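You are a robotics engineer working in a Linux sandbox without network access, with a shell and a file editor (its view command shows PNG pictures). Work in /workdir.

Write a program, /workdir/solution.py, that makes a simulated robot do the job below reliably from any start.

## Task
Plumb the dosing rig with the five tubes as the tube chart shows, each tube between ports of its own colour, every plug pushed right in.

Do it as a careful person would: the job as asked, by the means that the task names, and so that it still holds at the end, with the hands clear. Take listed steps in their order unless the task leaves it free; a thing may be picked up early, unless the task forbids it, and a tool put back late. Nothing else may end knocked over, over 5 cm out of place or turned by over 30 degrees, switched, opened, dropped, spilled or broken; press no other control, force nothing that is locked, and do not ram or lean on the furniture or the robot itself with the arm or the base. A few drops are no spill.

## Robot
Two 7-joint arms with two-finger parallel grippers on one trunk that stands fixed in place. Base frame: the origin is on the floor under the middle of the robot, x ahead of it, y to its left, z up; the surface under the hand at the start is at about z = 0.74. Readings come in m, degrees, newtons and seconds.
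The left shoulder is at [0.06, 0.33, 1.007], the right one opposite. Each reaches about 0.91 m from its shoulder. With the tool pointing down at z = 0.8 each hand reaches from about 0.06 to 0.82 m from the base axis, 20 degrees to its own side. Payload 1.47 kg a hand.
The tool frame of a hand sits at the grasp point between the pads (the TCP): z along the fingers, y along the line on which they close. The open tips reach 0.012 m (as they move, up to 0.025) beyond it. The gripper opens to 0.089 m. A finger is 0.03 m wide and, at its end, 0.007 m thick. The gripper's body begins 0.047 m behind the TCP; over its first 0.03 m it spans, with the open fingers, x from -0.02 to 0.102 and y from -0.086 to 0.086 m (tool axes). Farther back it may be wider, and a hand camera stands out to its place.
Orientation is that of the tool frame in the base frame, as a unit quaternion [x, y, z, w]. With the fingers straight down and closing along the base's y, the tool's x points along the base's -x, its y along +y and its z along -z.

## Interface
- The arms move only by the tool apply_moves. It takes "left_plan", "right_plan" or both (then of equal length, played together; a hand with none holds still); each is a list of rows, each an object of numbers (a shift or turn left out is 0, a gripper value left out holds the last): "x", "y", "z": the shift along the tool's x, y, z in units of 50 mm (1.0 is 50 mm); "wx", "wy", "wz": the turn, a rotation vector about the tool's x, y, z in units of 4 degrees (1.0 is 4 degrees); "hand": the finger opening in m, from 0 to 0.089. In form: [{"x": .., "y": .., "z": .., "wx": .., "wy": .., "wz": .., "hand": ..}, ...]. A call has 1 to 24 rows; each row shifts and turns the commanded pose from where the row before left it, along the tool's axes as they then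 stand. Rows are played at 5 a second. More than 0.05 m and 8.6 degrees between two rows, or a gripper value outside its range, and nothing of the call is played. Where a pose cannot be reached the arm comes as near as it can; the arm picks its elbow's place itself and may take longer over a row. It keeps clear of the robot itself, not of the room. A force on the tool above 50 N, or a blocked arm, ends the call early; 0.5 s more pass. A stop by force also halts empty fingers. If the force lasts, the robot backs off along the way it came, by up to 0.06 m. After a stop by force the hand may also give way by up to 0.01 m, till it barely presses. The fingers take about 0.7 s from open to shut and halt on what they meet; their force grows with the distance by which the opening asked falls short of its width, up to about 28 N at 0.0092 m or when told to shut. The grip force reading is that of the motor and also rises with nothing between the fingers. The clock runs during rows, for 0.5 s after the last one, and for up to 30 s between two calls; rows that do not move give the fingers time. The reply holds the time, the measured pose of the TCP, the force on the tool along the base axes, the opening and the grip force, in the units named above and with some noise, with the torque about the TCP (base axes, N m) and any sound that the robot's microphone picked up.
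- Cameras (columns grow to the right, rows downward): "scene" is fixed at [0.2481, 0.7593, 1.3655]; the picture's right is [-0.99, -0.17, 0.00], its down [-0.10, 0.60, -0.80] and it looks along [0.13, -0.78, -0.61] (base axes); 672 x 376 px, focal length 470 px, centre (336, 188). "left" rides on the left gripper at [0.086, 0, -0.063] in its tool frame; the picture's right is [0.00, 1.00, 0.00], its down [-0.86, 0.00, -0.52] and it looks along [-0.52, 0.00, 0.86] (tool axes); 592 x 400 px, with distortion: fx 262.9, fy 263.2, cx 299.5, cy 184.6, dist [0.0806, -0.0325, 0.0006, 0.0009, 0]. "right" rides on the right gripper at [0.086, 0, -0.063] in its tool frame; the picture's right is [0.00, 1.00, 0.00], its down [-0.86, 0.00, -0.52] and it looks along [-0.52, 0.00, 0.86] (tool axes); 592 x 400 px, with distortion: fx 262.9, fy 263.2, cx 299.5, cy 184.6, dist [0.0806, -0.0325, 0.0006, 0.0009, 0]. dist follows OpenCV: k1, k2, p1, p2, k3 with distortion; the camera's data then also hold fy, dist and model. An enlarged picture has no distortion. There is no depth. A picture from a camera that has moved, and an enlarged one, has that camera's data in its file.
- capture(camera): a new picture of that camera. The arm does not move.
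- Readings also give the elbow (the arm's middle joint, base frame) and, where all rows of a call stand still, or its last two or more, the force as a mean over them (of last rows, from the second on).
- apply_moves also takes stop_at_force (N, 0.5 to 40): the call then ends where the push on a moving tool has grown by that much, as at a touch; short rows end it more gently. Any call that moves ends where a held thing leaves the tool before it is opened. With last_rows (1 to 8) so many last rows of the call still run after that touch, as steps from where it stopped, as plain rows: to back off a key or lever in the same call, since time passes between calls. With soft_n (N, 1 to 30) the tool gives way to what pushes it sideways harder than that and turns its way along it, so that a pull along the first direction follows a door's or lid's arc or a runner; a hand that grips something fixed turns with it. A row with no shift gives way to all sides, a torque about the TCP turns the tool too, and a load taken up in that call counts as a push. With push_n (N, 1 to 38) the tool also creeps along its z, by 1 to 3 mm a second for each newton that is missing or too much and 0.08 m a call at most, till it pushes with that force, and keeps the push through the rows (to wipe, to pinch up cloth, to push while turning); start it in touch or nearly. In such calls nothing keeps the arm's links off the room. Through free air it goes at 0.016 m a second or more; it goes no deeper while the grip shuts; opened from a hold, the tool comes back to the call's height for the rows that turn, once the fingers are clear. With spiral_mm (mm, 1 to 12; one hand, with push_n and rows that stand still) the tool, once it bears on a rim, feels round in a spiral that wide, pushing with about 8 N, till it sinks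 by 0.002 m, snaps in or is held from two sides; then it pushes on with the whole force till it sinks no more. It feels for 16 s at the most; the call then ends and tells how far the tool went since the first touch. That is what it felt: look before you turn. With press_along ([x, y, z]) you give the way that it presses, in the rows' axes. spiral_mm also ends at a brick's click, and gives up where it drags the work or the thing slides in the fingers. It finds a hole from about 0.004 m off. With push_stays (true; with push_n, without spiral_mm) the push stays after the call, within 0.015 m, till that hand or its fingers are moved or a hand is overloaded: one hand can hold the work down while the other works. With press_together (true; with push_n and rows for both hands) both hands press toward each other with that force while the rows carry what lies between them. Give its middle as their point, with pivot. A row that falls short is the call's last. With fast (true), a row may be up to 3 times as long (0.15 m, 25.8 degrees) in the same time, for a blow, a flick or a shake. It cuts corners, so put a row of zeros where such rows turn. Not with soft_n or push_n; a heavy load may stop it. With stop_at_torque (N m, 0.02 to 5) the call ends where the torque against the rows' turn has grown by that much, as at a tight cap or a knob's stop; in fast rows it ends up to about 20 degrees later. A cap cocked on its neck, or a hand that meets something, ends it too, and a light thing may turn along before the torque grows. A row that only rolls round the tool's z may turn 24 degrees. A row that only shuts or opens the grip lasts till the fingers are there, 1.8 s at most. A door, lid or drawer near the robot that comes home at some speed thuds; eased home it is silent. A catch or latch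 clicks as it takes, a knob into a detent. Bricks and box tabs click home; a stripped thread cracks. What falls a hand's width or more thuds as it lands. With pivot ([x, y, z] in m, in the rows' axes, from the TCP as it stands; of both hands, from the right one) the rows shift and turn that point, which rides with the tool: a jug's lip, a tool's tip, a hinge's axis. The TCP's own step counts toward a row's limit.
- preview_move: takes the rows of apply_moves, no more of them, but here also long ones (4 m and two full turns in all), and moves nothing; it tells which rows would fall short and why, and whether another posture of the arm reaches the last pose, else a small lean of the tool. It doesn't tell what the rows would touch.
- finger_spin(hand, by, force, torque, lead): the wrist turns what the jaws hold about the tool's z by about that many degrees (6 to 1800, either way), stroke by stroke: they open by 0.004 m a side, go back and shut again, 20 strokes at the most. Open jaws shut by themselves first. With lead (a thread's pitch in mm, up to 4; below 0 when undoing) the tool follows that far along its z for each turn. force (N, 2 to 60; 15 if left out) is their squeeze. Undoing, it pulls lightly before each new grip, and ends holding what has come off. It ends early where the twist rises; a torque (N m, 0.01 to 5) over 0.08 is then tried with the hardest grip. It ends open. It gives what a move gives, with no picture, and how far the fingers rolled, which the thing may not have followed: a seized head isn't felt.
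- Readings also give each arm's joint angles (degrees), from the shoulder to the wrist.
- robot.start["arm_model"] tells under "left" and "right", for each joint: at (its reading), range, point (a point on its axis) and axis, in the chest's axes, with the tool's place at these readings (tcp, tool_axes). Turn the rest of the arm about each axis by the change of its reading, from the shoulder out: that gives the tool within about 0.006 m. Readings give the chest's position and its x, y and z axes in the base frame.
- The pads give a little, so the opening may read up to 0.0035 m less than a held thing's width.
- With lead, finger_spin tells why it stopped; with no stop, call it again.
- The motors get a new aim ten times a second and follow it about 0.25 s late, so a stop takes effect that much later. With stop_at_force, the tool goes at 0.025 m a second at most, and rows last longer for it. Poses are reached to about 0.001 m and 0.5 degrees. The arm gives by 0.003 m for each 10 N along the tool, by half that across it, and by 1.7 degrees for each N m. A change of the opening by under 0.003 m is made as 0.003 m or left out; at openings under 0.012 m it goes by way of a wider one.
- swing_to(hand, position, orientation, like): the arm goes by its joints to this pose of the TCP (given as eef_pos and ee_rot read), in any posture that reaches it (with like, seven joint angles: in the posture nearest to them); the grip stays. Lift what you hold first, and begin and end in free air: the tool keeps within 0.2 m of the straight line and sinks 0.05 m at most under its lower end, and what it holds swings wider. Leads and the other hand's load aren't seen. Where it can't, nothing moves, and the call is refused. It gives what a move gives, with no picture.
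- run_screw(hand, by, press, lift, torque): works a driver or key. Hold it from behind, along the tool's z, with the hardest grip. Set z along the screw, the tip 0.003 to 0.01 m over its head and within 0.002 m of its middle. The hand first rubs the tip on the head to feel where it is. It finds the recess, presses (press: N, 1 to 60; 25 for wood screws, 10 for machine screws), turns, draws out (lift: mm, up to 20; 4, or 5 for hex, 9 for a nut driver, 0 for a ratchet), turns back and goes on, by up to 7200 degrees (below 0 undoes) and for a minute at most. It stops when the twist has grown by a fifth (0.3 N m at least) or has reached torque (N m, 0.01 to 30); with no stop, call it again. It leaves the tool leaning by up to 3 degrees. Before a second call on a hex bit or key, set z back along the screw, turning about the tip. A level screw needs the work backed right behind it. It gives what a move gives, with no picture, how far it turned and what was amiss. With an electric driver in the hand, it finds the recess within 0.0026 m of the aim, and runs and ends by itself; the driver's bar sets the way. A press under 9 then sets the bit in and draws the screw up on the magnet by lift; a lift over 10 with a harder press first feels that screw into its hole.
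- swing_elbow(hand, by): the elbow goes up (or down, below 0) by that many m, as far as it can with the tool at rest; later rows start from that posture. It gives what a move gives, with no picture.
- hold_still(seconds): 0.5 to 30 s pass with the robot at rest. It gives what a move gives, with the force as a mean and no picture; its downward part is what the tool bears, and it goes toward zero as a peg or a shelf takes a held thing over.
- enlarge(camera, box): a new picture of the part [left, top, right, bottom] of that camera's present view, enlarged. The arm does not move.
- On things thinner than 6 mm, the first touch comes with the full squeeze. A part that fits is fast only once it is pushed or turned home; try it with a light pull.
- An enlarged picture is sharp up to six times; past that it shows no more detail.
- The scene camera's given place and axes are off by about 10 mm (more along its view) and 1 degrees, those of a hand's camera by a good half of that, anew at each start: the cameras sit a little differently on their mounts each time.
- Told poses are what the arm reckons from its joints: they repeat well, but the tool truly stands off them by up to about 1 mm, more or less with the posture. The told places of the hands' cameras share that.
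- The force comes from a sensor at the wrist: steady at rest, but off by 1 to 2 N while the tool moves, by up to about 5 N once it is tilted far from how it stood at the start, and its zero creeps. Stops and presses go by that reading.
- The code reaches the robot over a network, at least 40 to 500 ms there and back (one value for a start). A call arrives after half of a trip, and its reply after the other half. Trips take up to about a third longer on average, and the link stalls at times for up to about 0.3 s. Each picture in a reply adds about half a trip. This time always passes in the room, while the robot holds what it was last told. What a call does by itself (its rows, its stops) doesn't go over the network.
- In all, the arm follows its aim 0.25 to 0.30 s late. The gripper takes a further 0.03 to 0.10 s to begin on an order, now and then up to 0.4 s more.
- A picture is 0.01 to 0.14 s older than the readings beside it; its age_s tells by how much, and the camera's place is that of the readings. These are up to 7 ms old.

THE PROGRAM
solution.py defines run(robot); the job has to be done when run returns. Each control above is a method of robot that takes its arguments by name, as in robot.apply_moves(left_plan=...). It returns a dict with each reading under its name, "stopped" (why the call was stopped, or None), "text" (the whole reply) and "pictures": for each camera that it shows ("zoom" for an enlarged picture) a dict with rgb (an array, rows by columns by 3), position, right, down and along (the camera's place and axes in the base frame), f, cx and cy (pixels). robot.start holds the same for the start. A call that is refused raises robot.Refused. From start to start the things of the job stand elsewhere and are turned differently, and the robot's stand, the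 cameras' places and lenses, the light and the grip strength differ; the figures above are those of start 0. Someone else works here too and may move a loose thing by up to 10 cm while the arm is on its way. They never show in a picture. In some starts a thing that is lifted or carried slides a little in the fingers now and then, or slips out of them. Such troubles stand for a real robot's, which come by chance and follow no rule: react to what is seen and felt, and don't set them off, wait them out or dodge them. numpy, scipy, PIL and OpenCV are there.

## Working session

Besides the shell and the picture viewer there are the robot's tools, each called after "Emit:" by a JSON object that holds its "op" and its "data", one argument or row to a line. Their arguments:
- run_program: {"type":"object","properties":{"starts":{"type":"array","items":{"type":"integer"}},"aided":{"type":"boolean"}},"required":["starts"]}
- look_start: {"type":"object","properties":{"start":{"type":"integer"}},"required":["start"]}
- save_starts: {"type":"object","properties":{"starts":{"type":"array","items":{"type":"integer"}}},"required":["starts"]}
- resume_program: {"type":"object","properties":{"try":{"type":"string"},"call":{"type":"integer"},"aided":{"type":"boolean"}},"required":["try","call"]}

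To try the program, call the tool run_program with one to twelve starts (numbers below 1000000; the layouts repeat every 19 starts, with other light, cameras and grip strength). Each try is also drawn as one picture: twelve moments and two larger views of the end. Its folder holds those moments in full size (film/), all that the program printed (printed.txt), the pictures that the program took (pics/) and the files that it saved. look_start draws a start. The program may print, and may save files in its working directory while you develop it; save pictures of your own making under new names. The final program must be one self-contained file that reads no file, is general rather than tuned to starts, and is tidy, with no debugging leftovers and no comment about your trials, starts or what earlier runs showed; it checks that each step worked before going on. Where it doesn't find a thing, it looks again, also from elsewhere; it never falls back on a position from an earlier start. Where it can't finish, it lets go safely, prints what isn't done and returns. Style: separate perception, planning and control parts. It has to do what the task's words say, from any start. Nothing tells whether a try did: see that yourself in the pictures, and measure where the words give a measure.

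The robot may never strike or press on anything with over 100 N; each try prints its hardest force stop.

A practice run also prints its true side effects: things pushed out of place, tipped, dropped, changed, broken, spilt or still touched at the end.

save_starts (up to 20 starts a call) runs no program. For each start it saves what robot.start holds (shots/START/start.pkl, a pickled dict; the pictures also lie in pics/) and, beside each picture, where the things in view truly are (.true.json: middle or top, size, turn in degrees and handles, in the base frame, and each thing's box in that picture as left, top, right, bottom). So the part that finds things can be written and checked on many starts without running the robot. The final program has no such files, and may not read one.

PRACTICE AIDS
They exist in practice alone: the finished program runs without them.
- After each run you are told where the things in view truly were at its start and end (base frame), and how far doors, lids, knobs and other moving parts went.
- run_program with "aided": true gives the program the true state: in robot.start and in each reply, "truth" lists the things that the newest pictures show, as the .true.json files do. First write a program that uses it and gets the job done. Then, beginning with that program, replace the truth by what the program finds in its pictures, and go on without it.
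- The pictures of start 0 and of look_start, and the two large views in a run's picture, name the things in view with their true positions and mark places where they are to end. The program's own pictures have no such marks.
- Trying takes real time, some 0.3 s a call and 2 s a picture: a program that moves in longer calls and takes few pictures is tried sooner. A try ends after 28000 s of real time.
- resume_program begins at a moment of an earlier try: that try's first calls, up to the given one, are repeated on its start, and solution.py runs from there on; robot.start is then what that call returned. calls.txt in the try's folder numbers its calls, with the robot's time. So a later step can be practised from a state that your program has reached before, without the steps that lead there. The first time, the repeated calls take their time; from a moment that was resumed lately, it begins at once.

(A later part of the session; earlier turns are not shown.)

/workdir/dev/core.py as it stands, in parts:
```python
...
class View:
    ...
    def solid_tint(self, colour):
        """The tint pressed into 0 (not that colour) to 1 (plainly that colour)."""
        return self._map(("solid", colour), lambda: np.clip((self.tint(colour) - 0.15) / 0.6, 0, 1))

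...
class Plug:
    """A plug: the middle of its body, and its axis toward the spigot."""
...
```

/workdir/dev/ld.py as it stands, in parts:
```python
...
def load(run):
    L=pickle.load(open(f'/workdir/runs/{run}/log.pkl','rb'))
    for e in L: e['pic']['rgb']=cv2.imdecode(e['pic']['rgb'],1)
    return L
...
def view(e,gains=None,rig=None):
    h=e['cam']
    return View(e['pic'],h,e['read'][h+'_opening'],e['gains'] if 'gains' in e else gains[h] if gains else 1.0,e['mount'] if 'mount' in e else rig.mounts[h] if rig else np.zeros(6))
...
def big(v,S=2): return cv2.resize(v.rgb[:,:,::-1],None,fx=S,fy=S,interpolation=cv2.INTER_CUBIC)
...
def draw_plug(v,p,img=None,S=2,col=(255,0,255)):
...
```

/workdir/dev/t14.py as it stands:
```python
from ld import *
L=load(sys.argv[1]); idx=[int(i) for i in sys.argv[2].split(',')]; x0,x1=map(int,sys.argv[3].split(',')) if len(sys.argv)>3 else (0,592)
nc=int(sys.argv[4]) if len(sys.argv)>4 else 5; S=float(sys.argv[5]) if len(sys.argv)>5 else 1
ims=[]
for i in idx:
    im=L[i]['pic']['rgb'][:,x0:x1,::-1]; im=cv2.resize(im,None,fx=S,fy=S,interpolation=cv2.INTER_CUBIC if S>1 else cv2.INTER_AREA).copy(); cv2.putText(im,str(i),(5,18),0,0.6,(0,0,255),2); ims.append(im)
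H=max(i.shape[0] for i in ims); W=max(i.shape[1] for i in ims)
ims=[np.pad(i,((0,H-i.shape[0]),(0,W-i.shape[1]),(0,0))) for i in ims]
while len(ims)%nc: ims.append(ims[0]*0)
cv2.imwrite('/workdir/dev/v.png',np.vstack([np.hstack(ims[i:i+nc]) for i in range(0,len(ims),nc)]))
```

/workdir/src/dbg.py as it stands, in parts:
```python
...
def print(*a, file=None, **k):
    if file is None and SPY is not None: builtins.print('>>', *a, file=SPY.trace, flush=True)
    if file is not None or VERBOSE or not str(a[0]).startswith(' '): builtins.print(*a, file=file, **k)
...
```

```bash
cd /workdir; grep -v "swing\|apply" runs/019_start3/trace.txt | cut -c1-170 | head -90
```

```text
2 capture {'camera': 'left'} view 0
5 capture {'camera': 'right'} view 1
9 capture {'camera': 'left'} view 2
14 capture {'camera': 'right'} view 3
17 capture {'camera': 'left'} view 4
19 capture {'camera': 'left'} view 5
21 capture {'camera': 'left'} view 6
23 capture {'camera': 'left'} view 7
25 capture {'camera': 'left'} view 8
27 capture {'camera': 'left'} view 9
30 capture {'camera': 'right'} view 10
32 capture {'camera': 'right'} view 11
34 capture {'camera': 'right'} view 12
36 capture {'camera': 'right'} view 13
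38 capture {'camera': 'right'} view 14
40 capture {'camera': 'right'} view 15
SURVEY 0 [8, 9, 14, 15] n 10 in []
      gree [-0.231 -0.09   0.008] [ 0.05 -1.    0.02] m0.67 err [-1. -1. -1.] port None -> 3 0.35
      gree [-0.176 -0.02   0.008] [-0.13 -0.99  0.07] m0.62 err [-0. -1. -1.] port None -> 2 0.31
      gree [-0.139  0.285  0.008] [ 0.13  0.99 -0.03] m0.58 err [ 0. -0. -1.] port None -> 1 0.31
      gree [-0.248  0.218  0.009] [-0.    0.99  0.12] m0.57 err [-1. -1. -3.] port None -> 0 0.35
      blue [-0.1   -0.356  0.007] [ 0.05 -1.   -0.01] m0.65 err [-0. -0. -0.] port None -> 5 0.44
      blue [-0.112 -0.048  0.009] [-0.06  1.    0.05] m0.65 err [-0. -1. -2.] port None -> 4 0.44
      blue [-0.195  0.1    0.007] [ 0.08  1.   -0.  ] m0.63 err [-0. -1. -0.] port None -> 7 0.43
      blue [-0.23  -0.206  0.008] [-0.1  -0.99  0.04] m0.63 err [-0. -1. -1.] port None -> 6 0.43
      yell [-0.079 -0.044  0.008] [-0.04 -1.    0.04] m0.62 err [ 0. -1. -1.] port None -> 9 0.48
      yell [-0.076  0.264  0.011] [0.02 0.96 0.29] m0.52 err [ 0. -1. -4.] port None -> 8 0.48
TRANSFER l b [-0.23 -0.21  0.01] dip -2 -> 3 cost 1.4 grip 0.3 sl 84 az -50
>> l b [-0.23 -0.21  0.01] dip -2 -> 3 cost 1.4 grip 0.3 sl 84 az -50
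45 enlarge {'camera': 'left', 'box': [217, 144, 388, 260]} view 16
     fit m0.66 moved [ 0.2  1.3 -0. ] 2.9 deg axis [-0.115 -0.993 -0.005] truth [-0.6 -1.9 -0.9]
47 enlarge {'camera': 'left', 'box': [201, 165, 400, 300]} view 17
     fit m0.60 moved [-0.2 -0.6 -0.8] 0.5 deg axis [-0.115 -0.993  0.004] truth [-0.5 -1.4 -0.2]
61 enlarge {'camera': 'left', 'box': [199, 211, 406, 351]} view 18
     fit m0.42 moved [ 0.2 -0.  -2.1] 1.1 deg axis [-0.004 -0.023 -1.   ] truth [-0.6 -2.1  2. ]
     fit m0.42 moved [ 0.3  0.1 -2.3] 1.2 deg axis [-0.005 -0.025 -1.   ] truth [-0.7 -2.2  2.2]
>> setback: the blue plug does not show between the fingers
75 capture {'camera': 'left'} view 19
77 capture {'camera': 'left'} view 20
80 capture {'camera': 'right'} view 21
82 capture {'camera': 'right'} view 22
SURVEY 1 [19, 20, 21, 22] n 10 in []
      gree [-0.231 -0.089  0.008] [ 0.04 -1.    0.01] m0.67 err [-1. -1.  0.] port None -> 3 0.35
      gree [-0.177 -0.02   0.008] [-0.14 -0.99  0.06] m0.63 err [-0. -1. -0.] port None -> 2 0.30
      gree [-0.139  0.285  0.008] [ 0.12  0.99 -0.04] m0.58 err [ 1. -0. -0.] port None -> 1 0.30
      gree [-0.249  0.218  0.008] [-0.06  1.   -0.03] m0.57 err [-0. -1. -1.] port None -> 0 0.35
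      blue [-0.112 -0.048  0.009] [-0.06  0.99  0.1 ] m0.65 err [-0. -1. -3.] port None -> 6 0.40
      blue [-0.122  0.069  0.009] [0.69 0.72 0.07] m0.65 err [-1. -1. -1.] port None -> 7 0.49
      blue [-0.1   -0.356  0.007] [ 0.04 -1.    0.  ] m0.64 err [-0.  0. -0.] port None -> 4 0.40
      blue [-0.227 -0.208  0.009] [-0.35 -0.94  0.05] m0.58 err [-1. -1. -1.] port None -> 5 0.49
      yell [-0.054 -0.043  0.009] [ 0.11 -0.99  0.06] m0.63 err [-0. -1. -2.] port None -> 9 0.47
      yell [-0.076  0.264  0.01 ] [0.01 0.99 0.12] m0.55 err [ 1. -1. -3.] port None -> 8 0.47
TRANSFER r b [-0.11 -0.05  0.01] dip -5 -> 1 cost 1.2 grip 0.3 sl 84 az 12
>> r b [-0.11 -0.05  0.01] dip -5 -> 1 cost 1.2 grip 0.3 sl 84 az 12
86 enlarge {'camera': 'right', 'box': [212, 132, 389, 252]} view 23
     fit m0.66 moved [-0.1 -1.2 -1.2] 5.7 deg axis [-0.044  0.999 -0.001] truth [-0.1 -0.1 -1.1]
88 enlarge {'camera': 'right', 'box': [195, 153, 408, 297]} view 24
     fit m0.63 moved [ 0.1  0.2 -0.3] 0.2 deg axis [-0.041  0.999  0.001] truth [-0.3 -0.3 -0.7]
101 enlarge {'camera': 'right', 'box': [190, 200, 412, 350]} view 25
     fit m0.46 moved [ 0.2 -0.8 -2.4] 4.0 deg axis [-0.06  -0.037 -0.997] truth [-1.   1.5  1.9]
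     ring [-0.1 -0.8  0. ]
103 enlarge {'camera': 'right', 'box': [194, 204, 414, 353]} view 26
     fit m0.42 moved [ 0.7 -0.6 -0.5] 0.3 deg axis [ 0.007 -0.003 -1.   ] truth [-2.   1.5  3.3]
     fit m0.42 moved [ 1.6 -0.6 -1.4] 0.8 deg axis [-0.001  0.012 -1.   ] truth [-2.8  1.5  4.3]
>> setback: the blue plug does not show between the fingers
116 capture {'camera': 'right'} view 27
118 capture {'camera': 'right'} view 28
121 capture {'camera': 'left'} view 29
123 capture {'camera': 'left'} view 30
SURVEY 2 [27, 28, 29, 30] n 10 in []
      gree [-0.231 -0.09   0.008] [ 0.05 -1.    0.03] m0.67 err [-1. -1.  0.] port None -> 3 0.36
      gree [-0.176 -0.02   0.009] [-0.13 -0.99  0.08] m0.63 err [-0. -1. -1.] port None -> 2 0.31
      gree [-0.139  0.286  0.008] [ 0.14  0.99 -0.01] m0.58 err [ 0. -1.  0.] port None -> 1 0.31
      gree [-0.248  0.218  0.009] [-0.01  0.99  0.1 ] m0.56 err [-1. -1. -2.] port None -> 0 0.36
      blue [-0.107 -0.047  0.008] [-0.14  0.99  0.03] m0.66 err [ 0. -1. -1.] port None -> 6 0.47
      blue [-0.123  0.069  0.008] [0.7  0.71 0.05] m0.66 err [-1. -1. -0.] port None -> 7 0.50
      blue [-0.113 -0.355  0.008] [ 0.   -1.    0.01] m0.64 err [-0. -0. -0.] port None -> 4 0.47
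      blue [-0.227 -0.208  0.009] [-0.36 -0.93  0.01] m0.56 err [-1. -1. -1.] port None -> 5 0.50
      yell [-0.054 -0.043  0.008] [ 0.13 -0.99  0.01] m0.63 err [-1. -1. -1.] port None -> 9 0.48
      yell [-0.076  0.264  0.011] [0.01 0.95 0.3 ] m0.53 err [-0. -0. -5.] port None -> 8 0.48
TRANSFER r g [-0.25  0.22  0.01] dip -5 -> 4 cost 1.4 grip 0.3 sl 84 az 36
>> r g [-0.25  0.22  0.01] dip -5 -> 4 cost 1.4 grip 0.3 sl 84 az 36
128 enlarge {'camera': 'right', 'box': [212, 132, 390, 253]} view 31
     fit m0.67 moved [-1.  -0.5 -1.6] 6.2 deg axis [-0.058  0.998  0.004] truth [ 0.5 -0.3 -0.2]
130 enlarge {'camera': 'right', 'box': [198, 153, 408, 295]} view 32
     fit m0.63 moved [ 0.1 -0.1 -0.1] 0.1 deg axis [-0.061  0.998  0.004] truth [ 0.5 -0.3 -0.1]
144 enlarge {'camera': 'right', 'box': [191, 199, 412, 349]} view 33
     fit m0.43 moved [-0.5 -0.7 -2.2] 2.6 deg axis [-0.043 -0.003 -0.999] truth [-1.   1.7  2.1]
     fit m0.43 moved [-0.4 -0.7 -2.3] 2.6 deg axis [-0.043 -0.002 -0.999] truth [-1.1  1.8  2.2]
>> setback: the green plug does not show between the fingers
```

```bash
cd /workdir/dev; cat > t20.py <<'E'
from ld import *
# overlay of in-hand fits: RUN idx,...
ims=[]
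for spec in sys.argv[1:]:
    run,ids=spec.split(':'); L=load(run)
    for i in map(int,ids.split(',')):
        e=L[i]; v=view(e); im=big(v,1)
        if 'fit' in e:
            c,c0,a0,c1,a1,m=e['fit']; draw_plug(v,Plug(c,c1,a1),im,1); cv2.putText(im,'%d m%.2f'%(i,m),(5,18),0,0.6,(0,0,255),2)
            t=cv2.cvtColor(np.uint8(v.solid_tint(c)*255),cv2.COLOR_GRAY2BGR); draw_plug(v,Plug(c,c1,a1),t,1)
            im=np.vstack([im,t])
        w=im.shape[1]; ims.append(im[:,w//2-200:w//2+200])
H=max(i.shape[0] for i in ims)
cv2.imwrite('v.png',np.hstack([np.pad(i,((0,H-i.shape[0]),(0,0),(0,0))) for i in ims]))
E
python3 t20.py 019_start3:18,25,26,33; grep -n "fit m" ../runs/019_start[017]/trace.txt | cut -c1-150 | grep "\-1\.  \|\-0.99[0-9]\]"
```

```text
../runs/019_start0/trace.txt:69:     fit m0.57 moved [-0.8 -0.1 -1.2] 0.8 deg axis [-0.016  0.008 -1.   ] truth [-0.9 -0.1  2. ]
../runs/019_start0/trace.txt:73:     fit m0.56 moved [ 0.5 -0.   0.1] 0.0 deg axis [ 0.     0.002 -1.   ] truth [-1.1 -0.   2.7]
../runs/019_start0/trace.txt:129:     fit m0.48 moved [-0.   0.5 -3.1] 2.2 deg axis [-0.025  0.029 -0.999] truth [-1.6 -0.7  2.3]
../runs/019_start0/trace.txt:133:     fit m0.46 moved [ 0.1 -0.1  0.7] 1.4 deg axis [-0.013  0.019 -1.   ] truth [-0.9 -0.2  2.1]
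../runs/019_start0/trace.txt:187:     fit m0.48 moved [-1.1 -0.3 -0.9] 1.0 deg axis [-0.008 -0.012 -1.   ] truth [-1.  -0.   2.8]
../runs/019_start0/trace.txt:191:     fit m0.47 moved [-0.8  0.2  1.4] 1.9 deg axis [-0.034  0.001 -0.999] truth [ 0.6 -0.3  1.6]
../runs/019_start0/trace.txt:245:     fit m0.44 moved [-2.   0.6 -1.6] 2.2 deg axis [-0.036  0.014 -0.999] truth [0.4 1.1 1.9]
../runs/019_start0/trace.txt:246:     fit m0.44 moved [-2.   0.6 -1.6] 2.3 deg axis [-0.036  0.015 -0.999] truth [0.4 1.1 1.9]
../runs/019_start1/trace.txt:70:     fit m0.46 moved [ 0.5 -0.9 -0.2] 1.7 deg axis [-0.024  0.01  -1.   ] truth [-2.   0.8  2.6]
../runs/019_start1/trace.txt:74:     fit m0.46 moved [-1.8 -0.6  0.4] 2.5 deg axis [-0.049  0.01  -0.999] truth [-0.1  1.   2. ]
../runs/019_start1/trace.txt:129:     fit m0.51 moved [-0.6  0.2 -2.3] 2.0 deg axis [-0.003  0.038 -0.999] truth [ 0.  -0.4  2.5]
../runs/019_start1/trace.txt:133:     fit m0.49 moved [-0.1 -0.6 -0.3] 2.3 deg axis [-0.028 -0.027 -0.999] truth [0.2 0.7 2.9]
../runs/019_start1/trace.txt:188:     fit m0.53 moved [ 1.3 -1.1 -1.2] 4.1 deg axis [ 0.005 -0.068 -0.998] truth [-1.9  1.1  2.2]
../runs/019_start1/trace.txt:192:     fit m0.51 moved [0.  0.1 0.1] 0.1 deg axis [-0.026 -0.041 -0.999] truth [-1.1  1.1  2.2]
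../runs/019_start1/trace.txt:199:     fit m0.50 moved [-0.2 -0.3  0.5] 0.8 deg axis [-0.035 -0.018 -0.999] truth [-1.6  1.5  1.6]
../runs/019_start1/trace.txt:203:     fit m0.52 moved [-0.2  0.4 -0.3] 0.6 deg axis [-0.038 -0.032 -0.999] truth [-0.8  1.1  2.2]
../runs/019_start1/trace.txt:214:     fit m0.51 moved [-0.9  0.2 -0.3] 0.2 deg axis [-0.029 -0.036 -0.999] truth [-1.8  1.7  2.3]
../runs/019_start1/trace.txt:259:     fit m0.71 moved [-0.3 -1.   0.1] 1.4 deg axis [ 0.484  0.871 -0.089] truth [-0.5  0.7 -0. ]
../runs/019_start1/trace.txt:278:     fit m0.52 moved [-0.4 -0.9 -2.5] 3.7 deg axis [-0.033  0.058 -0.998] truth [-0.3  1.   2.3]
../runs/019_start1/trace.txt:282:     fit m0.51 moved [ 0.2  0.5 -0.7] 0.3 deg axis [-0.001 -0.004 -1.   ] truth [-1.6  0.1  2.7]
../runs/019_start7/trace.txt:66:     fit m0.56 moved [ 1.9 -1.2 -2.1] 2.9 deg axis [-0.052 -0.013 -0.999] truth [-1.1  1.2  1.6]
../runs/019_start7/trace.txt:70:     fit m0.53 moved [0.4 0.2 0.3] 0.6 deg axis [ 0.012 -0.004 -1.   ] truth [-1.5  0.7  1.8]
../runs/019_start7/trace.txt:107:     fit m0.64 moved [ 0.4  0.  -1.4] 2.0 deg axis [ 0.021 -1.     0.018] truth [-1.1 -0.9 -0.3]
../runs/019_start7/trace.txt:110:     fit m0.63 moved [-0.   0.4  0.4] 1.0 deg axis [ 0.02  -1.     0.001] truth [-1.1 -1.3 -0.7]
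../runs/019_start7/trace.txt:124:     fit m0.50 moved [ 1.9  0.3 -2.6] 3.6 deg axis [ 0.019 -0.064 -0.998] truth [-2.8 -1.   1. ]
../runs/019_start7/trace.txt:128:     fit m0.48 moved [ 0.4  0.3 -0.3] 0.9 deg axis [-0.001 -0.014 -1.   ] truth [-2.6 -1.5  1.8]
../runs/019_start7/trace.txt:169:     fit m0.61 moved [ 0.1 -0.1 -0.1] 0.2 deg axis [ 0.033 -0.999  0.007] truth [-1.5 -1.  -0.2]
../runs/019_start7/trace.txt:238:     fit m0.48 moved [-0.7 -1.4 -1.3] 2.3 deg axis [ 0.008 -0.042 -0.999] truth [-1.4  1.5  1.3]
../runs/019_start7/trace.txt:242:     fit m0.47 moved [-0.2  0.3  0.4] 0.8 deg axis [-0.012 -0.004 -1.   ] truth [-1.   0.5  1.5]grep: warning: stray \ before -
```

View /workdir/dev/v.png

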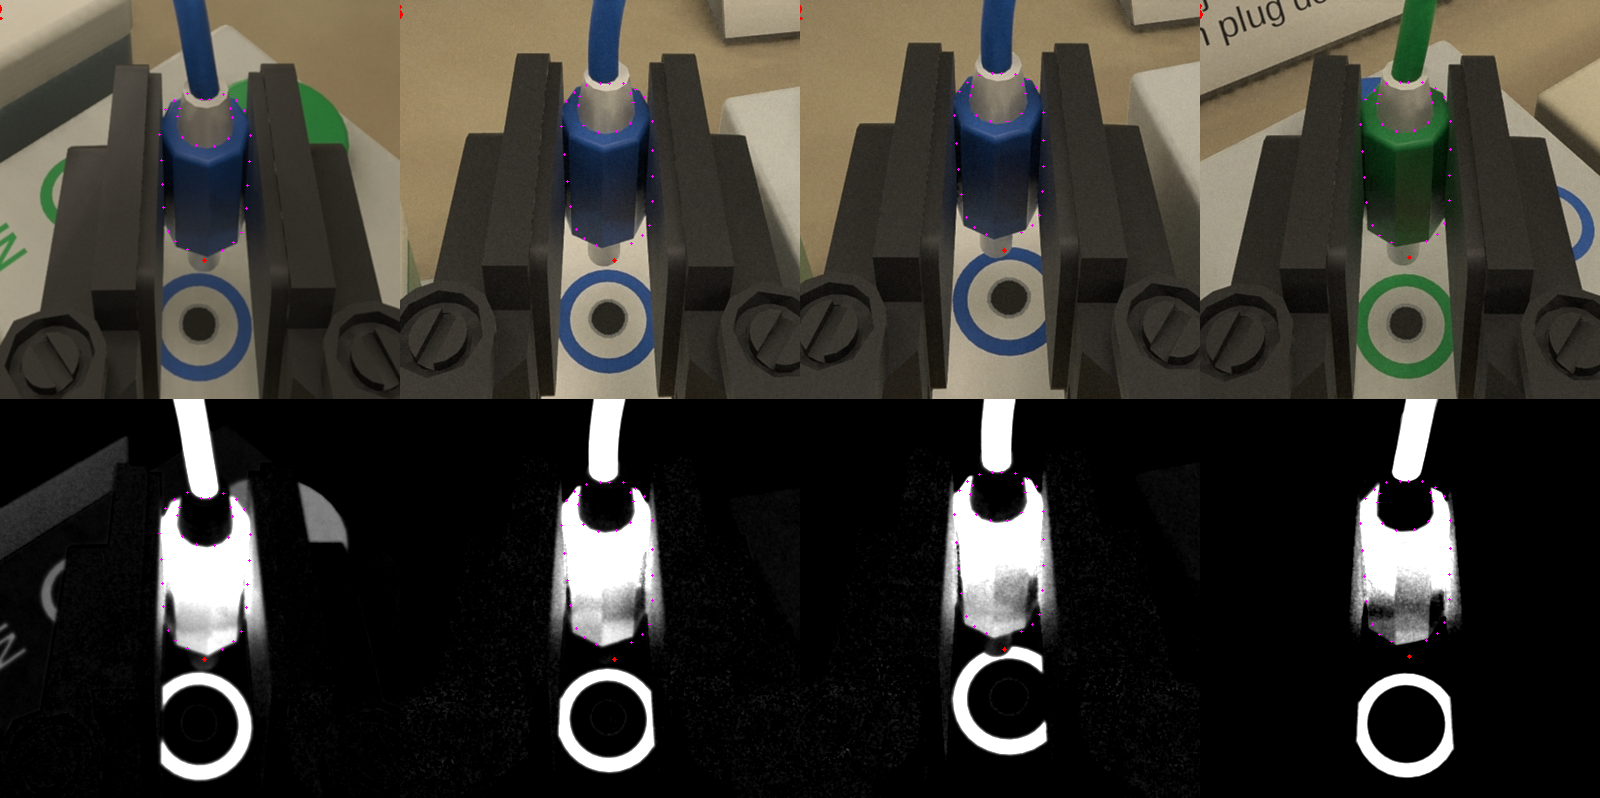

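```bash
cd /workdir; for s in 0 7; do echo == $s; grep -v "swing\|apply\|capture\|enlarge\|fit m\|ring" runs/019_start$s/trace.txt | cut -c1-130 | sed -n '12,100p' | grep -v "yell"; done
```

```text
== 0
TRANSFER l g [-0.19  0.13  0.01] dip -2 -> 4 cost 1.5 grip 0.3 sl 84 az 0
>> l g [-0.19  0.13  0.01] dip -2 -> 4 cost 1.5 grip 0.3 sl 84 az 0
>>    close 0.68 4.0
SURVEY 1 [19, 20, 21, 22] n 9 in []
      gree [-0.147 -0.146  0.008] [-0.03 -1.    0.02] m0.66 err [-0. -0. -1.] port None -> 1 0.58
      gree [-0.144  0.162  0.008] [0.02 1.   0.02] m0.60 err [ 1.  0. -1.] port None -> 0 0.58
      gree [-0.053 -0.212  0.017] [-0.6  -0.56 -0.57] m0.58 err [ 1. -0. -1.] port None -> None 0.00
      blue [-0.224 -0.011  0.009] [-0.03  0.99  0.1 ] m0.67 err [ 0.  0. -1.] port None -> 5 0.49
      blue [-0.133  0.022  0.009] [0.01 0.99 0.11] m0.65 err [ 2.  0. -2.] port None -> 6 0.61
      blue [-0.211 -0.319  0.008] [ 0.03 -1.    0.02] m0.61 err [0. 0. 0.] port None -> 3 0.49
      blue [-0.145 -0.286  0.007] [-0.03 -1.    0.01] m0.60 err [ 0.  0. -0.] port None -> 4 0.61
TRANSFER l b [-0.22 -0.01  0.01] dip -5 -> 5 cost 0.7 grip 0.3 sl 84 az 0
>> l b [-0.22 -0.01  0.01] dip -5 -> 5 cost 0.7 grip 0.3 sl 84 az 0
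>>    close 0.69 5.0
SURVEY 2 [28, 29, 30, 31] n 9 in [5]
      gree [-0.144  0.162  0.008] [0.02 1.   0.05] m0.65 err [ 1. -0. -1.] port None -> 1 0.58
      gree [-0.146 -0.146  0.009] [-0.03 -1.    0.04] m0.64 err [-0.  0. -2.] port None -> 0 0.58
      gree [-0.052 -0.212  0.018] [-0.61 -0.56 -0.57] m0.59 err [ 0. -0. -1.] port None -> None 0.00
      blue [-0.    -0.063  0.074] [-0. -0. -1.] m0.31 err [ 0. -0.  1.] port 5 -> 6 0.54
      blue [-0.133  0.022  0.009] [0.   1.   0.06] m0.65 err [ 2.  0. -2.] port None -> 5 0.58
      blue [-0.145 -0.287  0.008] [-0.04 -1.    0.03] m0.60 err [ 0.  1. -1.] port None -> 4 0.58
      blue [-0.065 -0.259  0.016] [-0.62 -0.59 -0.52] m0.59 err [ 1. -0.  0.] port None -> 3 0.54
TRANSFER l b [-0.06 -0.26  0.02] dip 31 -> 7 cost 0.9 grip 0.5 sl 80 az 0
>> l b [-0.06 -0.26  0.02] dip 31 -> 7 cost 0.9 grip 0.5 sl 80 az 0
>>    close 0.22 3.0
SURVEY 3 [37, 38, 39, 40] n 7 in []
      gree [-0.146 -0.146  0.008] [-0.03 -1.    0.02] m0.66 err [-0. -0. -1.] port None -> 1 0.58
      gree [-0.144  0.162  0.008] [0.02 1.   0.01] m0.62 err [ 1. -0. -1.] port None -> 0 0.58
      gree [-0.062 -0.228  0.013] [-0.61 -0.69 -0.39] m0.60 err [1. 0. 0.] port None -> None 0.00
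      blue [-0.133  0.022  0.009] [0.   0.99 0.11] m0.65 err [ 2.  0. -3.] port None -> 4 0.61
      blue [-0.145 -0.286  0.008] [-0.03 -1.    0.05] m0.60 err [ 0.  0. -1.] port None -> 3 0.61
TRANSFER r y [-0.1   0.23  0.01] dip -1 -> 8 cost 2.4 grip 0.8 sl 80 az 36
>> r y [-0.1   0.23  0.01] dip -1 -> 8 cost 2.4 grip 0.8 sl 80 az 36
>> calls 196 wall 364 cpu 28
== 7
TRANSFER r g [-0.23  0.3   0.01] dip 3 -> 0 cost 1.0 grip 0.0 sl 84 az 0
>> r g [-0.23  0.3   0.01] dip 3 -> 0 cost 1.0 grip 0.0 sl 84 az 0
>>    close 0.21 -1.0
SURVEY 1 [19, 20, 21, 22] n 9 in []
      gree [-0.206  0.113  0.007] [-0.12  0.99  0.02] m0.63 err [-1. -1. -0.] port None -> 1 0.41
      gree [-0.164 -0.192  0.007] [ 0.12 -0.99  0.02] m0.60 err [-0. -0. -0.] port None -> 0 0.41
      gree [-0.052  0.009  0.021] [-0.32 -0.6  -0.73] m0.55 err [ 0.  1. -0.] port None -> None 0.00
      blue [-0.263  0.064  0.008] [-0.05  1.    0.  ] m0.68 err [-1. -1. -1.] port None -> 5 0.40
      blue [-0.135  0.043  0.008] [-0.06  1.    0.02] m0.65 err [-1. -1. -1.] port None -> 6 0.49
      blue [-0.256 -0.245  0.009] [ 0.03 -1.    0.05] m0.63 err [-1. -1. -2.] port None -> 3 0.40
      blue [-0.124 -0.265  0.008] [ 0.05 -1.    0.04] m0.60 err [-0. -0. -1.] port None -> 4 0.49
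TRANSFER l b [-0.26 -0.25  0.01] dip -3 -> 3 cost 1.5 grip 0.3 sl 84 az -50
>> l b [-0.26 -0.25  0.01] dip -3 -> 3 cost 1.5 grip 0.3 sl 84 az -50
>>    close 0.32 6.0
SURVEY 2 [28, 29, 30, 31] n 8 in []
      gree [-0.206  0.113  0.008] [-0.11  0.99  0.04] m0.63 err [-2. -1. -1.] port None -> 1 0.41
      gree [-0.163 -0.193  0.008] [ 0.12 -0.99  0.02] m0.63 err [-0. -0. -1.] port None -> 0 0.41
      gree [-0.052  0.009  0.021] [-0.31 -0.6  -0.74] m0.56 err [-1.  0. -0.] port None -> None 0.00
      blue [-0.135  0.043  0.009] [-0.05  0.99  0.09] m0.63 err [-1. -1. -2.] port None -> 4 0.46
      blue [-0.124 -0.265  0.008] [ 0.04 -1.    0.04] m0.61 err [-0. -0. -1.] port None -> 3 0.46
      blue [-0.081  0.182  0.03 ] [-0.72 -0.12  0.68] m0.43 err [  3.   2. -12.] port None -> None 0.00
TRANSFER l b [-0.12 -0.27  0.01] dip -2 -> 3 cost 1.5 grip 0.3 sl 84 az -50
>> l b [-0.12 -0.27  0.01] dip -2 -> 3 cost 1.5 grip 0.3 sl 84 az -50
>> setback: the tube is caught
SURVEY 3 [34, 35, 36, 37] n 9 in []
      gree [-0.208  0.112  0.008] [-0.12  0.99  0.08] m0.64 err [-1. -1. -1.] port None -> None 0.00
      gree [-0.054  0.007  0.021] [-0.33 -0.62 -0.71] m0.57 err [-0.  1. -0.] port None -> None 0.00
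      gree [-0.178 -0.195  0.012] [0.04 0.88 0.47] m0.48 err [-1. -6. -5.] port None -> None 0.00
      blue [-0.104 -0.048  0.008] [ 1.   -0.03 -0.02] m0.69 err [-1. -1.  0.] port None -> 4 0.56
      blue [-0.129 -0.269  0.009] [ 0.51 -0.86 -0.11] m0.62 err [-1.  0.  1.] port None -> 3 0.56
      blue [-0.081  0.187  0.029] [-0.74 -0.14  0.66] m0.44 err [  3.   2. -11.] port None -> None 0.00
      blue [-0.08   0.19   0.014] [-0.04 -0.24  0.97] m0.43 err [ 0. -0.  3.] port None -> None 0.00
TRANSFER r b [-0.1  -0.05  0.01] dip 1 -> 7 cost 2.5 grip 0.4 sl 80 az 0
>> r b [-0.1  -0.05  0.01] dip 1 -> 7 cost 2.5 grip 0.4 sl 80 az 0
>>    close 0.23 0.0
>> calls 191 wall 371 cpu 39
```

```bash
cd /workdir; sed -n '66,82p;130,141p;188,200p' runs/019_start0/trace.txt | cut -c1-260; cd dev; python3 - <<'E'
from ld import *
for r in ('019_start0','019_start1','019_start7'):
    L=load(r); T={}
    for e in L[-4:]:
        for t in e['truth']:
            if 'tube plug' in t['name']: T[t['name'],tuple(np.round(t['centre'],4))]=t
    print(r,[(k[0][:2],list(map(float,k[1]))) for k in T if k[1][2]>0.78])
print(t)
E
```

```text
51 swing l t 102.7 w90+2.5 [0.4289, 0.0694, 0.8695] q [-4, 31, 64, 154, -126, 101, 137] F [-0.6, -1.0, 0.7] o 0.0148  
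52 swing l t 104.0 w93+1.7 [0.4573, 0.074, 0.8588] q [-14, 41, 66, 154, -139, 104, 148] F [-1.0, -0.3, 0.9] o 0.0148  
53 enlarge {'camera': 'left', 'box': [198, 201, 416, 348]} view 16
     fit m0.57 moved [-0.8 -0.1 -1.2] 0.8 deg axis [-0.016  0.008 -1.   ] truth [-0.9 -0.1  2. ]
     ring [-0.4 -0.5  0. ]
54 apply l t 105.5 w95+1.3 [0.4558, 0.0743, 0.8446] q [-11, 43, 61, 153, -142, 107, 150] F [-0.7, -0.4, 1.0] o 0.0148  
55 enlarge {'camera': 'left', 'box': [198, 204, 417, 352]} view 17
     fit m0.56 moved [ 0.5 -0.   0.1] 0.0 deg axis [ 0.     0.002 -1.   ] truth [-1.1 -0.   2.7]
     ring [0.4 0.1 0. ]
56 apply l t 106.9 w97+1.0 [0.4557, 0.074, 0.837] q [-9, 45, 60, 152, -142, 108, 151] F [-0.9, -0.5, 1.3] o 0.0148  
57 apply l t 109.1 w98+2.2 [0.4566, 0.0738, 0.8276] q [-7, 46, 57, 152, -143, 109, 151] F [-0.2, -0.2, 1.4] o 0.0148 {'stop_at_force': 2.5} ['stopped in row 6 (left hand): the force on the tool changed by as much as was asked; the commanded pose now li']
58 apply l t 112.1 w100+3.6 [0.4567, 0.0739, 0.8193] q [-4, 48, 54, 150, -144, 113, 153] F [-0.3, -0.3, 2.6] o 0.0148 {'push_n': 10, 'spiral_mm': 5} ['the left tool went since the first touch: [-0.0006, -0.0001, -0.005]', 'stopped in row 3 (left hand): it sank
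59 apply l t 114.9 w104+3.0 [0.4566, 0.074, 0.8182] q [-3, 49, 53, 150, -144, 114, 153] F [-0.5, -0.1, 2.5] o 0.0148 {'stop_at_force': 24.0} ['stopped in row 10 (left hand): the force on the tool changed by as much as was asked; the commanded pose now l']
60 apply l t 116.1 w107+1.1 [0.4569, 0.0742, 0.8176] q [-3, 49, 53, 150, -144, 113, 153] F [-0.8, -0.3, 1.1] o 0.0256  
61 apply l t 117.6 w108+0.7 [0.4266, 0.073, 0.8224] q [-2, 49, 56, 153, -140, 117, 155] F [-1.0, -0.5, 1.3] o 0.0256  
62 enlarge {'camera': 'left', 'box': [211, 162, 398, 289]} view 18
>>    close 0.68 4.0
     ring [-0.6 -0.4  0. ]
95 apply l t 182.8 w161+1.3 [0.4561, 0.032, 0.8463] q [-1, 45, 59, 146, -138, 108, 151] F [-0.8, -0.7, 1.3] o 0.0148  
96 enlarge {'camera': 'left', 'box': [197, 208, 414, 354]} view 26
     fit m0.46 moved [ 0.1 -0.1  0.7] 1.4 deg axis [-0.013  0.019 -1.   ] truth [-0.9 -0.2  2.1]
     ring [0.3 0.2 0. ]
97 apply l t 184.3 w164+1.4 [0.4561, 0.0319, 0.8383] q [1, 47, 57, 145, -139, 110, 153] F [-0.8, -0.4, 1.1] o 0.0148  
98 apply l t 186.5 w165+2.3 [0.4572, 0.0333, 0.8278] q [2, 48, 54, 145, -140, 111, 154] F [-1.8, 2.3, 2.9] o 0.0148 {'stop_at_force': 2.5} ['stopped in row 6 (left hand): the force on the tool changed by as much as was asked; the commanded pose now li']
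99 apply l t 193.0 w167+6.6 [0.4569, 0.0332, 0.8222] q [4, 49, 52, 144, -140, 112, 154] F [-0.8, 0.2, 2.3] o 0.0148 {'push_n': 10, 'spiral_mm': 5} ['the left tool went since the first touch: [-0.0002, 0.0, -0.004]', 'stopped in row 3 (left hand): it sank and b
100 apply l t 196.0 w174+3.5 [0.4571, 0.0331, 0.82] q [5, 50, 51, 144, -141, 113, 155] F [-0.2, -0.8, 2.2] o 0.0148 {'stop_at_force': 24.0} ['stopped in row 11 (left hand): the force on the tool changed by as much as was asked; the commanded pose now l']
101 apply l t 197.1 w177+1.2 [0.4571, 0.033, 0.8202] q [4, 49, 52, 144, -141, 112, 155] F [-0.9, -0.7, 1.4] o 0.0256  
102 apply l t 198.7 w179+0.8 [0.4275, 0.0332, 0.8253] q [6, 50, 55, 147, -137, 116, 156] F [-0.8, -0.5, 0.9] o 0.0256  
103 enlarge {'camera': 'left', 'box': [213, 168, 399, 294]} view 27
     ring [-0.7 -0.7  0. ]
134 apply l t 260.8 w231+2.0 [0.4758, -0.0647, 0.83] q [25, 41, 41, 126, -124, 91, 148] F [-0.8, -0.6, 1.4] o 0.0148  
135 enlarge {'camera': 'left', 'box': [196, 211, 421, 363]} view 35
     fit m0.47 moved [-0.8  0.2  1.4] 1.9 deg axis [-0.034  0.001 -0.999] truth [ 0.6 -0.3  1.6]
     ring None
136 apply l t 262.3 w234+2.1 [0.4777, -0.0664, 0.8216] q [27, 44, 39, 124, -126, 94, 150] F [-0.9, -0.7, 1.6] o 0.0148  
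137 apply l t 264.4 w236+3.4 [0.4765, -0.0651, 0.8113] q [28, 46, 38, 124, -126, 94, 150] F [-0.7, -1.0, 1.7] o 0.0148 {'stop_at_force': 2.5} ['stopped in row 6 (left hand): the force on the tool changed by as much as was asked; the commanded pose now li']
138 apply l t 271.8 w239+12.0 [0.4765, -0.0657, 0.8056] q [29, 47, 37, 123, -126, 95, 151] F [-1.5, -0.1, 2.5] o 0.0148 {'push_n': 10, 'spiral_mm': 5} ['the left tool went since the first touch: [0.0001, -0.0004, -0.0034]', 'stopped in row 3 (left hand): it sa
139 apply l t 275.0 w251+4.8 [0.4766, -0.0659, 0.8044] q [29, 47, 37, 123, -126, 96, 151] F [-0.4, -0.6, 1.3] o 0.0148 {'stop_at_force': 24.0} ['stopped in row 13 (left hand): the force on the tool changed by as much as was asked; the commanded pose now l']
140 apply l t 276.2 w256+1.7 [0.477, -0.0659, 0.8044] q [29, 47, 37, 123, -126, 95, 150] F [-0.6, -0.8, 1.4] o 0.0264  
141 apply l t 277.8 w258+1.8 [0.447, -0.0662, 0.8113] q [30, 45, 39, 126, -123, 97, 152] F [-0.6, -0.4, 1.4] o 0.0264  
142 enlarge {'camera': 'left', 'box': [209, 169, 401, 299]} view 36
>>    close 0.22 3.0
019_start0 [('gr', [0.478, 0.074, 0.811]), ('bl', [0.478, 0.033, 0.812]), ('bl', [0.491, -0.065, 0.796])]
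019_start1 [('gr', [0.53, 0.156, 0.816]), ('gr', [0.528, -0.076, 0.811]), ('bl', [0.541, -0.214, 0.797])]
019_start7 [('gr', [0.58, 0.205, 0.816]), ('bl', [0.579, 0.017, 0.812]), ('bl', [0.592, -0.165, 0.79])]
{'name': 'pressure bar', 'centre': [0.38, -0.695, 0.754], 'size': [0.176, 0.044, 0.028], 'yaw': -88.0, 'tilt': 0, 'foot_top_z': [0.74, 0.768]}
```

```bash
cd /workdir/dev; python3 t14.py 019_start0 37,38,39,40 0,592 2 1.4
```

```text
(no output)
```

View /workdir/dev/v.png

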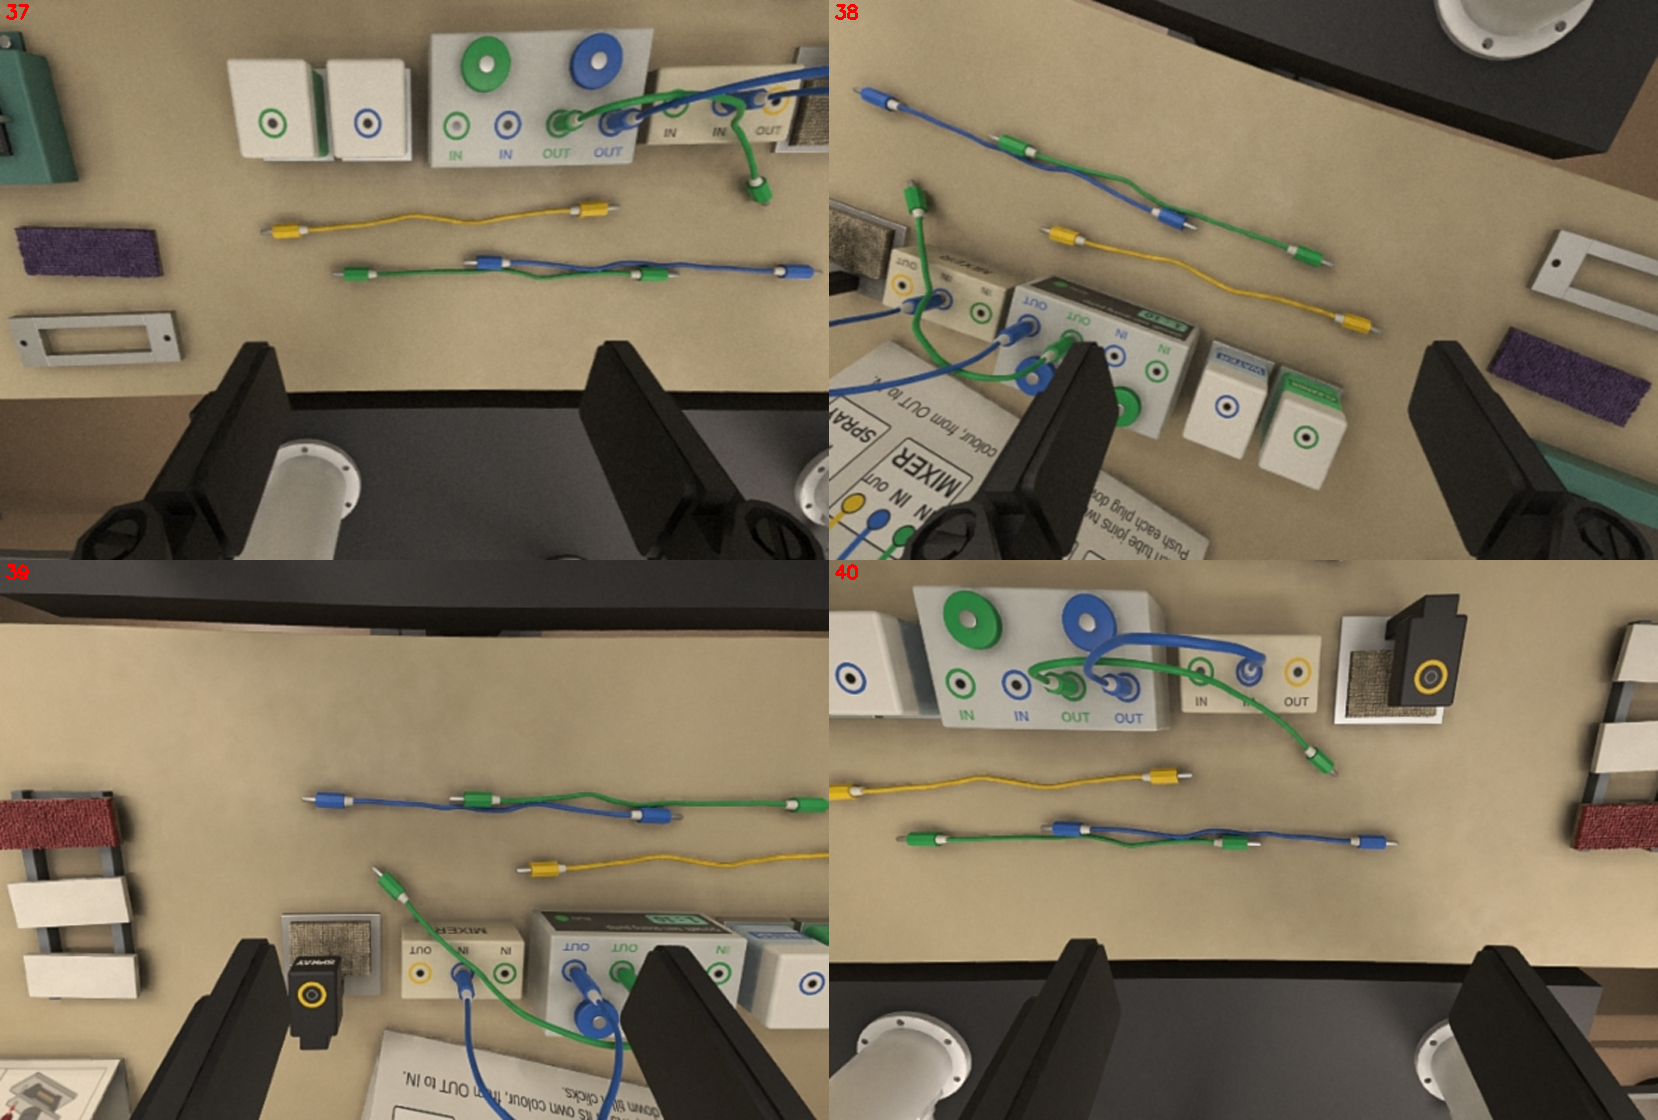

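```bash
cd /workdir; for s in 0 1 7; do echo == $s; grep -B1 -A2 "push_n" runs/019_start$s/trace.txt | sed -e 's/w[0-9]*+[0-9.]*//; s/q \[[^]]*\]//; s/the force on the tool changed.*//; s/the left tool went since the first touch//; s/the right tool went since the first touch//' | cut -c1-260; grep close runs/019_start$s/trace.txt; done; sed -n 55,62p runs/019_start0/calls.txt | cut -c1-600
```

```text
== 0
57 apply l t 109.1  [0.4566, 0.0738, 0.8276]  F [-0.2, -0.2, 1.4] o 0.0148 {'stop_at_force': 2.5} ['stopped in row 6 (left hand): 
58 apply l t 112.1  [0.4567, 0.0739, 0.8193]  F [-0.3, -0.3, 2.6] o 0.0148 {'push_n': 10, 'spiral_mm': 5} [': [-0.0006, -0.0001, -0.005]', 'stopped in row 3 (left hand): it sank and bears again, or is held from two sides; the commanded pose is now th']
59 apply l t 114.9  [0.4566, 0.074, 0.8182]  F [-0.5, -0.1, 2.5] o 0.0148 {'stop_at_force': 24.0} ['stopped in row 10 (left hand): 
60 apply l t 116.1  [0.4569, 0.0742, 0.8176]  F [-0.8, -0.3, 1.1] o 0.0256  
--
98 apply l t 186.5  [0.4572, 0.0333, 0.8278]  F [-1.8, 2.3, 2.9] o 0.0148 {'stop_at_force': 2.5} ['stopped in row 6 (left hand): 
99 apply l t 193.0  [0.4569, 0.0332, 0.8222]  F [-0.8, 0.2, 2.3] o 0.0148 {'push_n': 10, 'spiral_mm': 5} [': [-0.0002, 0.0, -0.004]', 'stopped in row 3 (left hand): it sank and bears again, or is held from two sides; the commanded pose is now th']
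100 apply l t 196.0  [0.4571, 0.0331, 0.82]  F [-0.2, -0.8, 2.2] o 0.0148 {'stop_at_force': 24.0} ['stopped in row 11 (left hand): 
101 apply l t 197.1  [0.4571, 0.033, 0.8202]  F [-0.9, -0.7, 1.4] o 0.0256  
--
137 apply l t 264.4  [0.4765, -0.0651, 0.8113]  F [-0.7, -1.0, 1.7] o 0.0148 {'stop_at_force': 2.5} ['stopped in row 6 (left hand): 
138 apply l t 271.8  [0.4765, -0.0657, 0.8056]  F [-1.5, -0.1, 2.5] o 0.0148 {'push_n': 10, 'spiral_mm': 5} [': [0.0001, -0.0004, -0.0034]', 'stopped in row 3 (left hand): it sank and bears again, or is held from two sides; the commanded pose is now th']
139 apply l t 275.0  [0.4766, -0.0659, 0.8044]  F [-0.4, -0.6, 1.3] o 0.0148 {'stop_at_force': 24.0} ['stopped in row 13 (left hand): 
140 apply l t 276.2  [0.477, -0.0659, 0.8044]  F [-0.6, -0.8, 1.4] o 0.0264  
>>    close 0.68 4.0
>>    close 0.69 5.0
>>    close 0.22 3.0
== 1
58 apply l t 111.5  [0.5217, -0.2197, 0.8119]  F [-0.2, -0.5, -0.9] o 0.015 {'stop_at_force': 2.5} ['stopped in row 6 (left hand): 
59 apply l t 116.3  [0.5199, -0.2188, 0.8044]  F [0.5, -0.6, -0.7] o 0.015 {'push_n': 10, 'spiral_mm': 5} [': [-0.0021, 0.001, -0.0074]', 'stopped in row 3 (left hand): it sank and bears again, or is held from two sides; the commanded pose is now th']
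60 apply l t 119.4  [0.5196, -0.2192, 0.804]  F [-8.3, 7.6, 17.0] o 0.015 {'stop_at_force': 24.0} 
61 apply l t 120.9  [0.5196, -0.2191, 0.804]  F [-0.2, -0.4, -1.4] o 0.0255  
--
98 apply r t 185.0  [0.5142, -0.0578, 0.8298]  F [-0.2, 0.0, 0.5] o 0.015 {'stop_at_force': 2.5} ['stopped in row 6 (right hand): 
99 apply r t 190.5  [0.5135, -0.0596, 0.8203]  F [0.5, 0.1, 1.3] o 0.015 {'push_n': 10, 'spiral_mm': 5} [': [-0.0007, -0.0018, -0.0092]', 'stopped in row 3 (right hand): it sank and bears again, or is held from two sides; the commanded pose is now t']
100 apply r t 193.2  [0.5135, -0.0593, 0.8188]  F [-8.0, -1.9, 22.0] o 0.015 {'stop_at_force': 24.0} 
101 apply r t 194.7  [0.5135, -0.0593, 0.8189]  F [0.2, -0.1, 0.1] o 0.0255  
--
139 apply l t 260.9  [0.5151, -0.0058, 0.8392]  F [-0.7, 1.5, 2.3] o 0.015 {'stop_at_force': 2.5} ['stopped in row 2 (left hand): 
140 apply l t 278.0  [0.5189, -0.0021, 0.8382]  F [-2.1, 1.2, 8.0] o 0.015 {'push_n': 10, 'spiral_mm': 5} [': [0.0037, 0.0041, -0.0013]']
141 apply l t 279.3  [0.5192, -0.0015, 0.8585]  F [0.9, -0.2, -1.4] o 0.015  
142 enlarge {'camera': 'left', 'box': [192, 199, 418, 352]} view 37
--
146 apply l t 283.4  [0.5156, -0.0062, 0.8388]  F [-0.3, 2.1, 2.3] o 0.015 {'stop_at_force': 2.5} ['stopped in row 3 (left hand): 
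147 apply l t 292.3  [0.5151, -0.0026, 0.8277]  F [0.5, 0.3, 0.6] o 0.015 {'push_n': 10, 'spiral_mm': 7} [': [0.0003, 0.0037, -0.0107]', 'stopped in row 3 (left hand): it sank and bears again, or is held from two sides; the commanded pose is now th']
148 apply l t 293.6  [0.5145, -0.0024, 0.8512]  F [0.8, -0.5, -1.1] o 0.015  
149 enlarge {'camera': 'left', 'box': [190, 199, 417, 352]} view 39
--
153 apply l t 297.7  [0.5157, -0.0067, 0.839]  F [0.1, 0.7, 1.5] o 0.015 {'stop_at_force': 2.5} ['stopped in row 2 (left hand): 
154 apply l t 314.8  [0.5137, -0.0009, 0.8374]  F [-0.8, -1.4, 7.6] o 0.015 {'push_n': 10, 'spiral_mm': 9} [': [-0.0021, 0.0055, -0.0022]']
155 apply l t 316.1  [0.5134, 0.0005, 0.8573]  F [1.1, -0.6, -1.2] o 0.015  
156 swing l t 317.7  [0.4893, -0.0023, 0.8955]  F [0.4, -0.9, -0.4] o 0.015  
--
203 apply l t 398.3  [0.5127, 0.1506, 0.8402]  F [0.2, -1.4, -0.2] o 0.015 {'stop_at_force': 2.5} ['stopped in row 6 (left hand): 
204 apply l t 404.4  [0.5133, 0.1534, 0.8322]  F [-0.1, -1.1, -0.2] o 0.015 {'push_n': 10, 'spiral_mm': 5} [': [0.0008, 0.0029, -0.0079]', 'stopped in row 3 (left hand): it sank and bears again, or is held from two sides; the commanded pose is now th']
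205 apply l t 407.3  [0.5136, 0.153, 0.8257]  F [-1.5, -0.7, 9.8] o 0.015 {'stop_at_force': 24.0} ['heard: snap']
206 apply l t 408.8  [0.5137, 0.1529, 0.8253]  F [-0.2, -1.2, -0.8] o 0.0255  
>>    close 0.65 6.0
>>    close 0.77 3.0
>>    close 0.52 0.0
== 7
54 apply r t 110.6  [0.5596, 0.2052, 0.8382]  F [-0.4, -1.3, 0.8] o 0.0148 {'stop_at_force': 2.5} ['stopped in row 6 (right hand): 
55 apply r t 113.6  [0.5599, 0.2031, 0.8317]  F [0.0, -0.8, 0.6] o 0.0148 {'push_n': 10, 'spiral_mm': 5} [': [0.0004, -0.0022, -0.0058]', 'stopped in row 3 (right hand): it sank and bears again, or is held from two sides; the commanded pose is now t']
56 apply r t 117.0  [0.5605, 0.2036, 0.8257]  F [-5.3, -5.1, 11.4] o 0.0148 {'stop_at_force': 24.0} ['heard: snap']
57 apply r t 118.8  [0.5604, 0.2036, 0.8256]  F [-0.2, 0.0, -0.1] o 0.0255  
--
93 apply l t 193.4  [0.5644, 0.0005, 0.8304]  F [0.2, 0.5, 0.8] o 0.0148 {'stop_at_force': 2.5} ['stopped in row 6 (left hand): 
94 apply l t 197.1  [0.5658, -0.0007, 0.8234]  F [0.0, -0.1, 1.6] o 0.0148 {'push_n': 10, 'spiral_mm': 5} [': [0.0013, -0.001, -0.0069]', 'stopped in row 3 (left hand): it sank and bears again, or is held from two sides; the commanded pose is now th']
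95 apply l t 200.6  [0.5662, -0.0005, 0.8223]  F [0.0, 0.7, 0.7] o 0.0148 {'stop_at_force': 24.0} ['stopped in row 13 (left hand): 
96 apply l t 201.9  [0.5662, -0.0005, 0.8223]  F [0.0, 0.4, 0.2] o 0.0255  
--
174 apply r t 372.4  [0.5728, -0.1637, 0.8156]  F [0.0, 0.1, 0.2] o 0.0148 {'stop_at_force': 2.5} ['stopped in row 6 (right hand): 
175 apply r t 378.0  [0.5718, -0.1663, 0.8074]  F [0.0, 0.6, 0.8] o 0.0148 {'push_n': 10, 'spiral_mm': 5} [': [-0.001, -0.0025, -0.0081]', 'stopped in row 3 (right hand): it sank and bears again, or is held from two sides; the commanded pose is now t']
176 apply r t 381.5  [0.5731, -0.166, 0.8003]  F [-6.2, -2.1, 16.5] o 0.0148 {'stop_at_force': 24.0} ['heard: snap']
177 apply r t 383.3  [0.573, -0.1659, 0.8001]  F [-0.3, 0.1, 0.0] o 0.0255  
>>    close 0.21 -1.0
>>    close 0.32 6.0
>>    close 0.23 0.0
55 105.8 s enlarge
56 106.9 s apply_moves
57 109.1 s apply_moves
58 112.1 s apply_moves
59 114.9 s apply_moves
60 116.1 s apply_moves
61 117.6 s apply_moves
62 117.8 s enlarge
```

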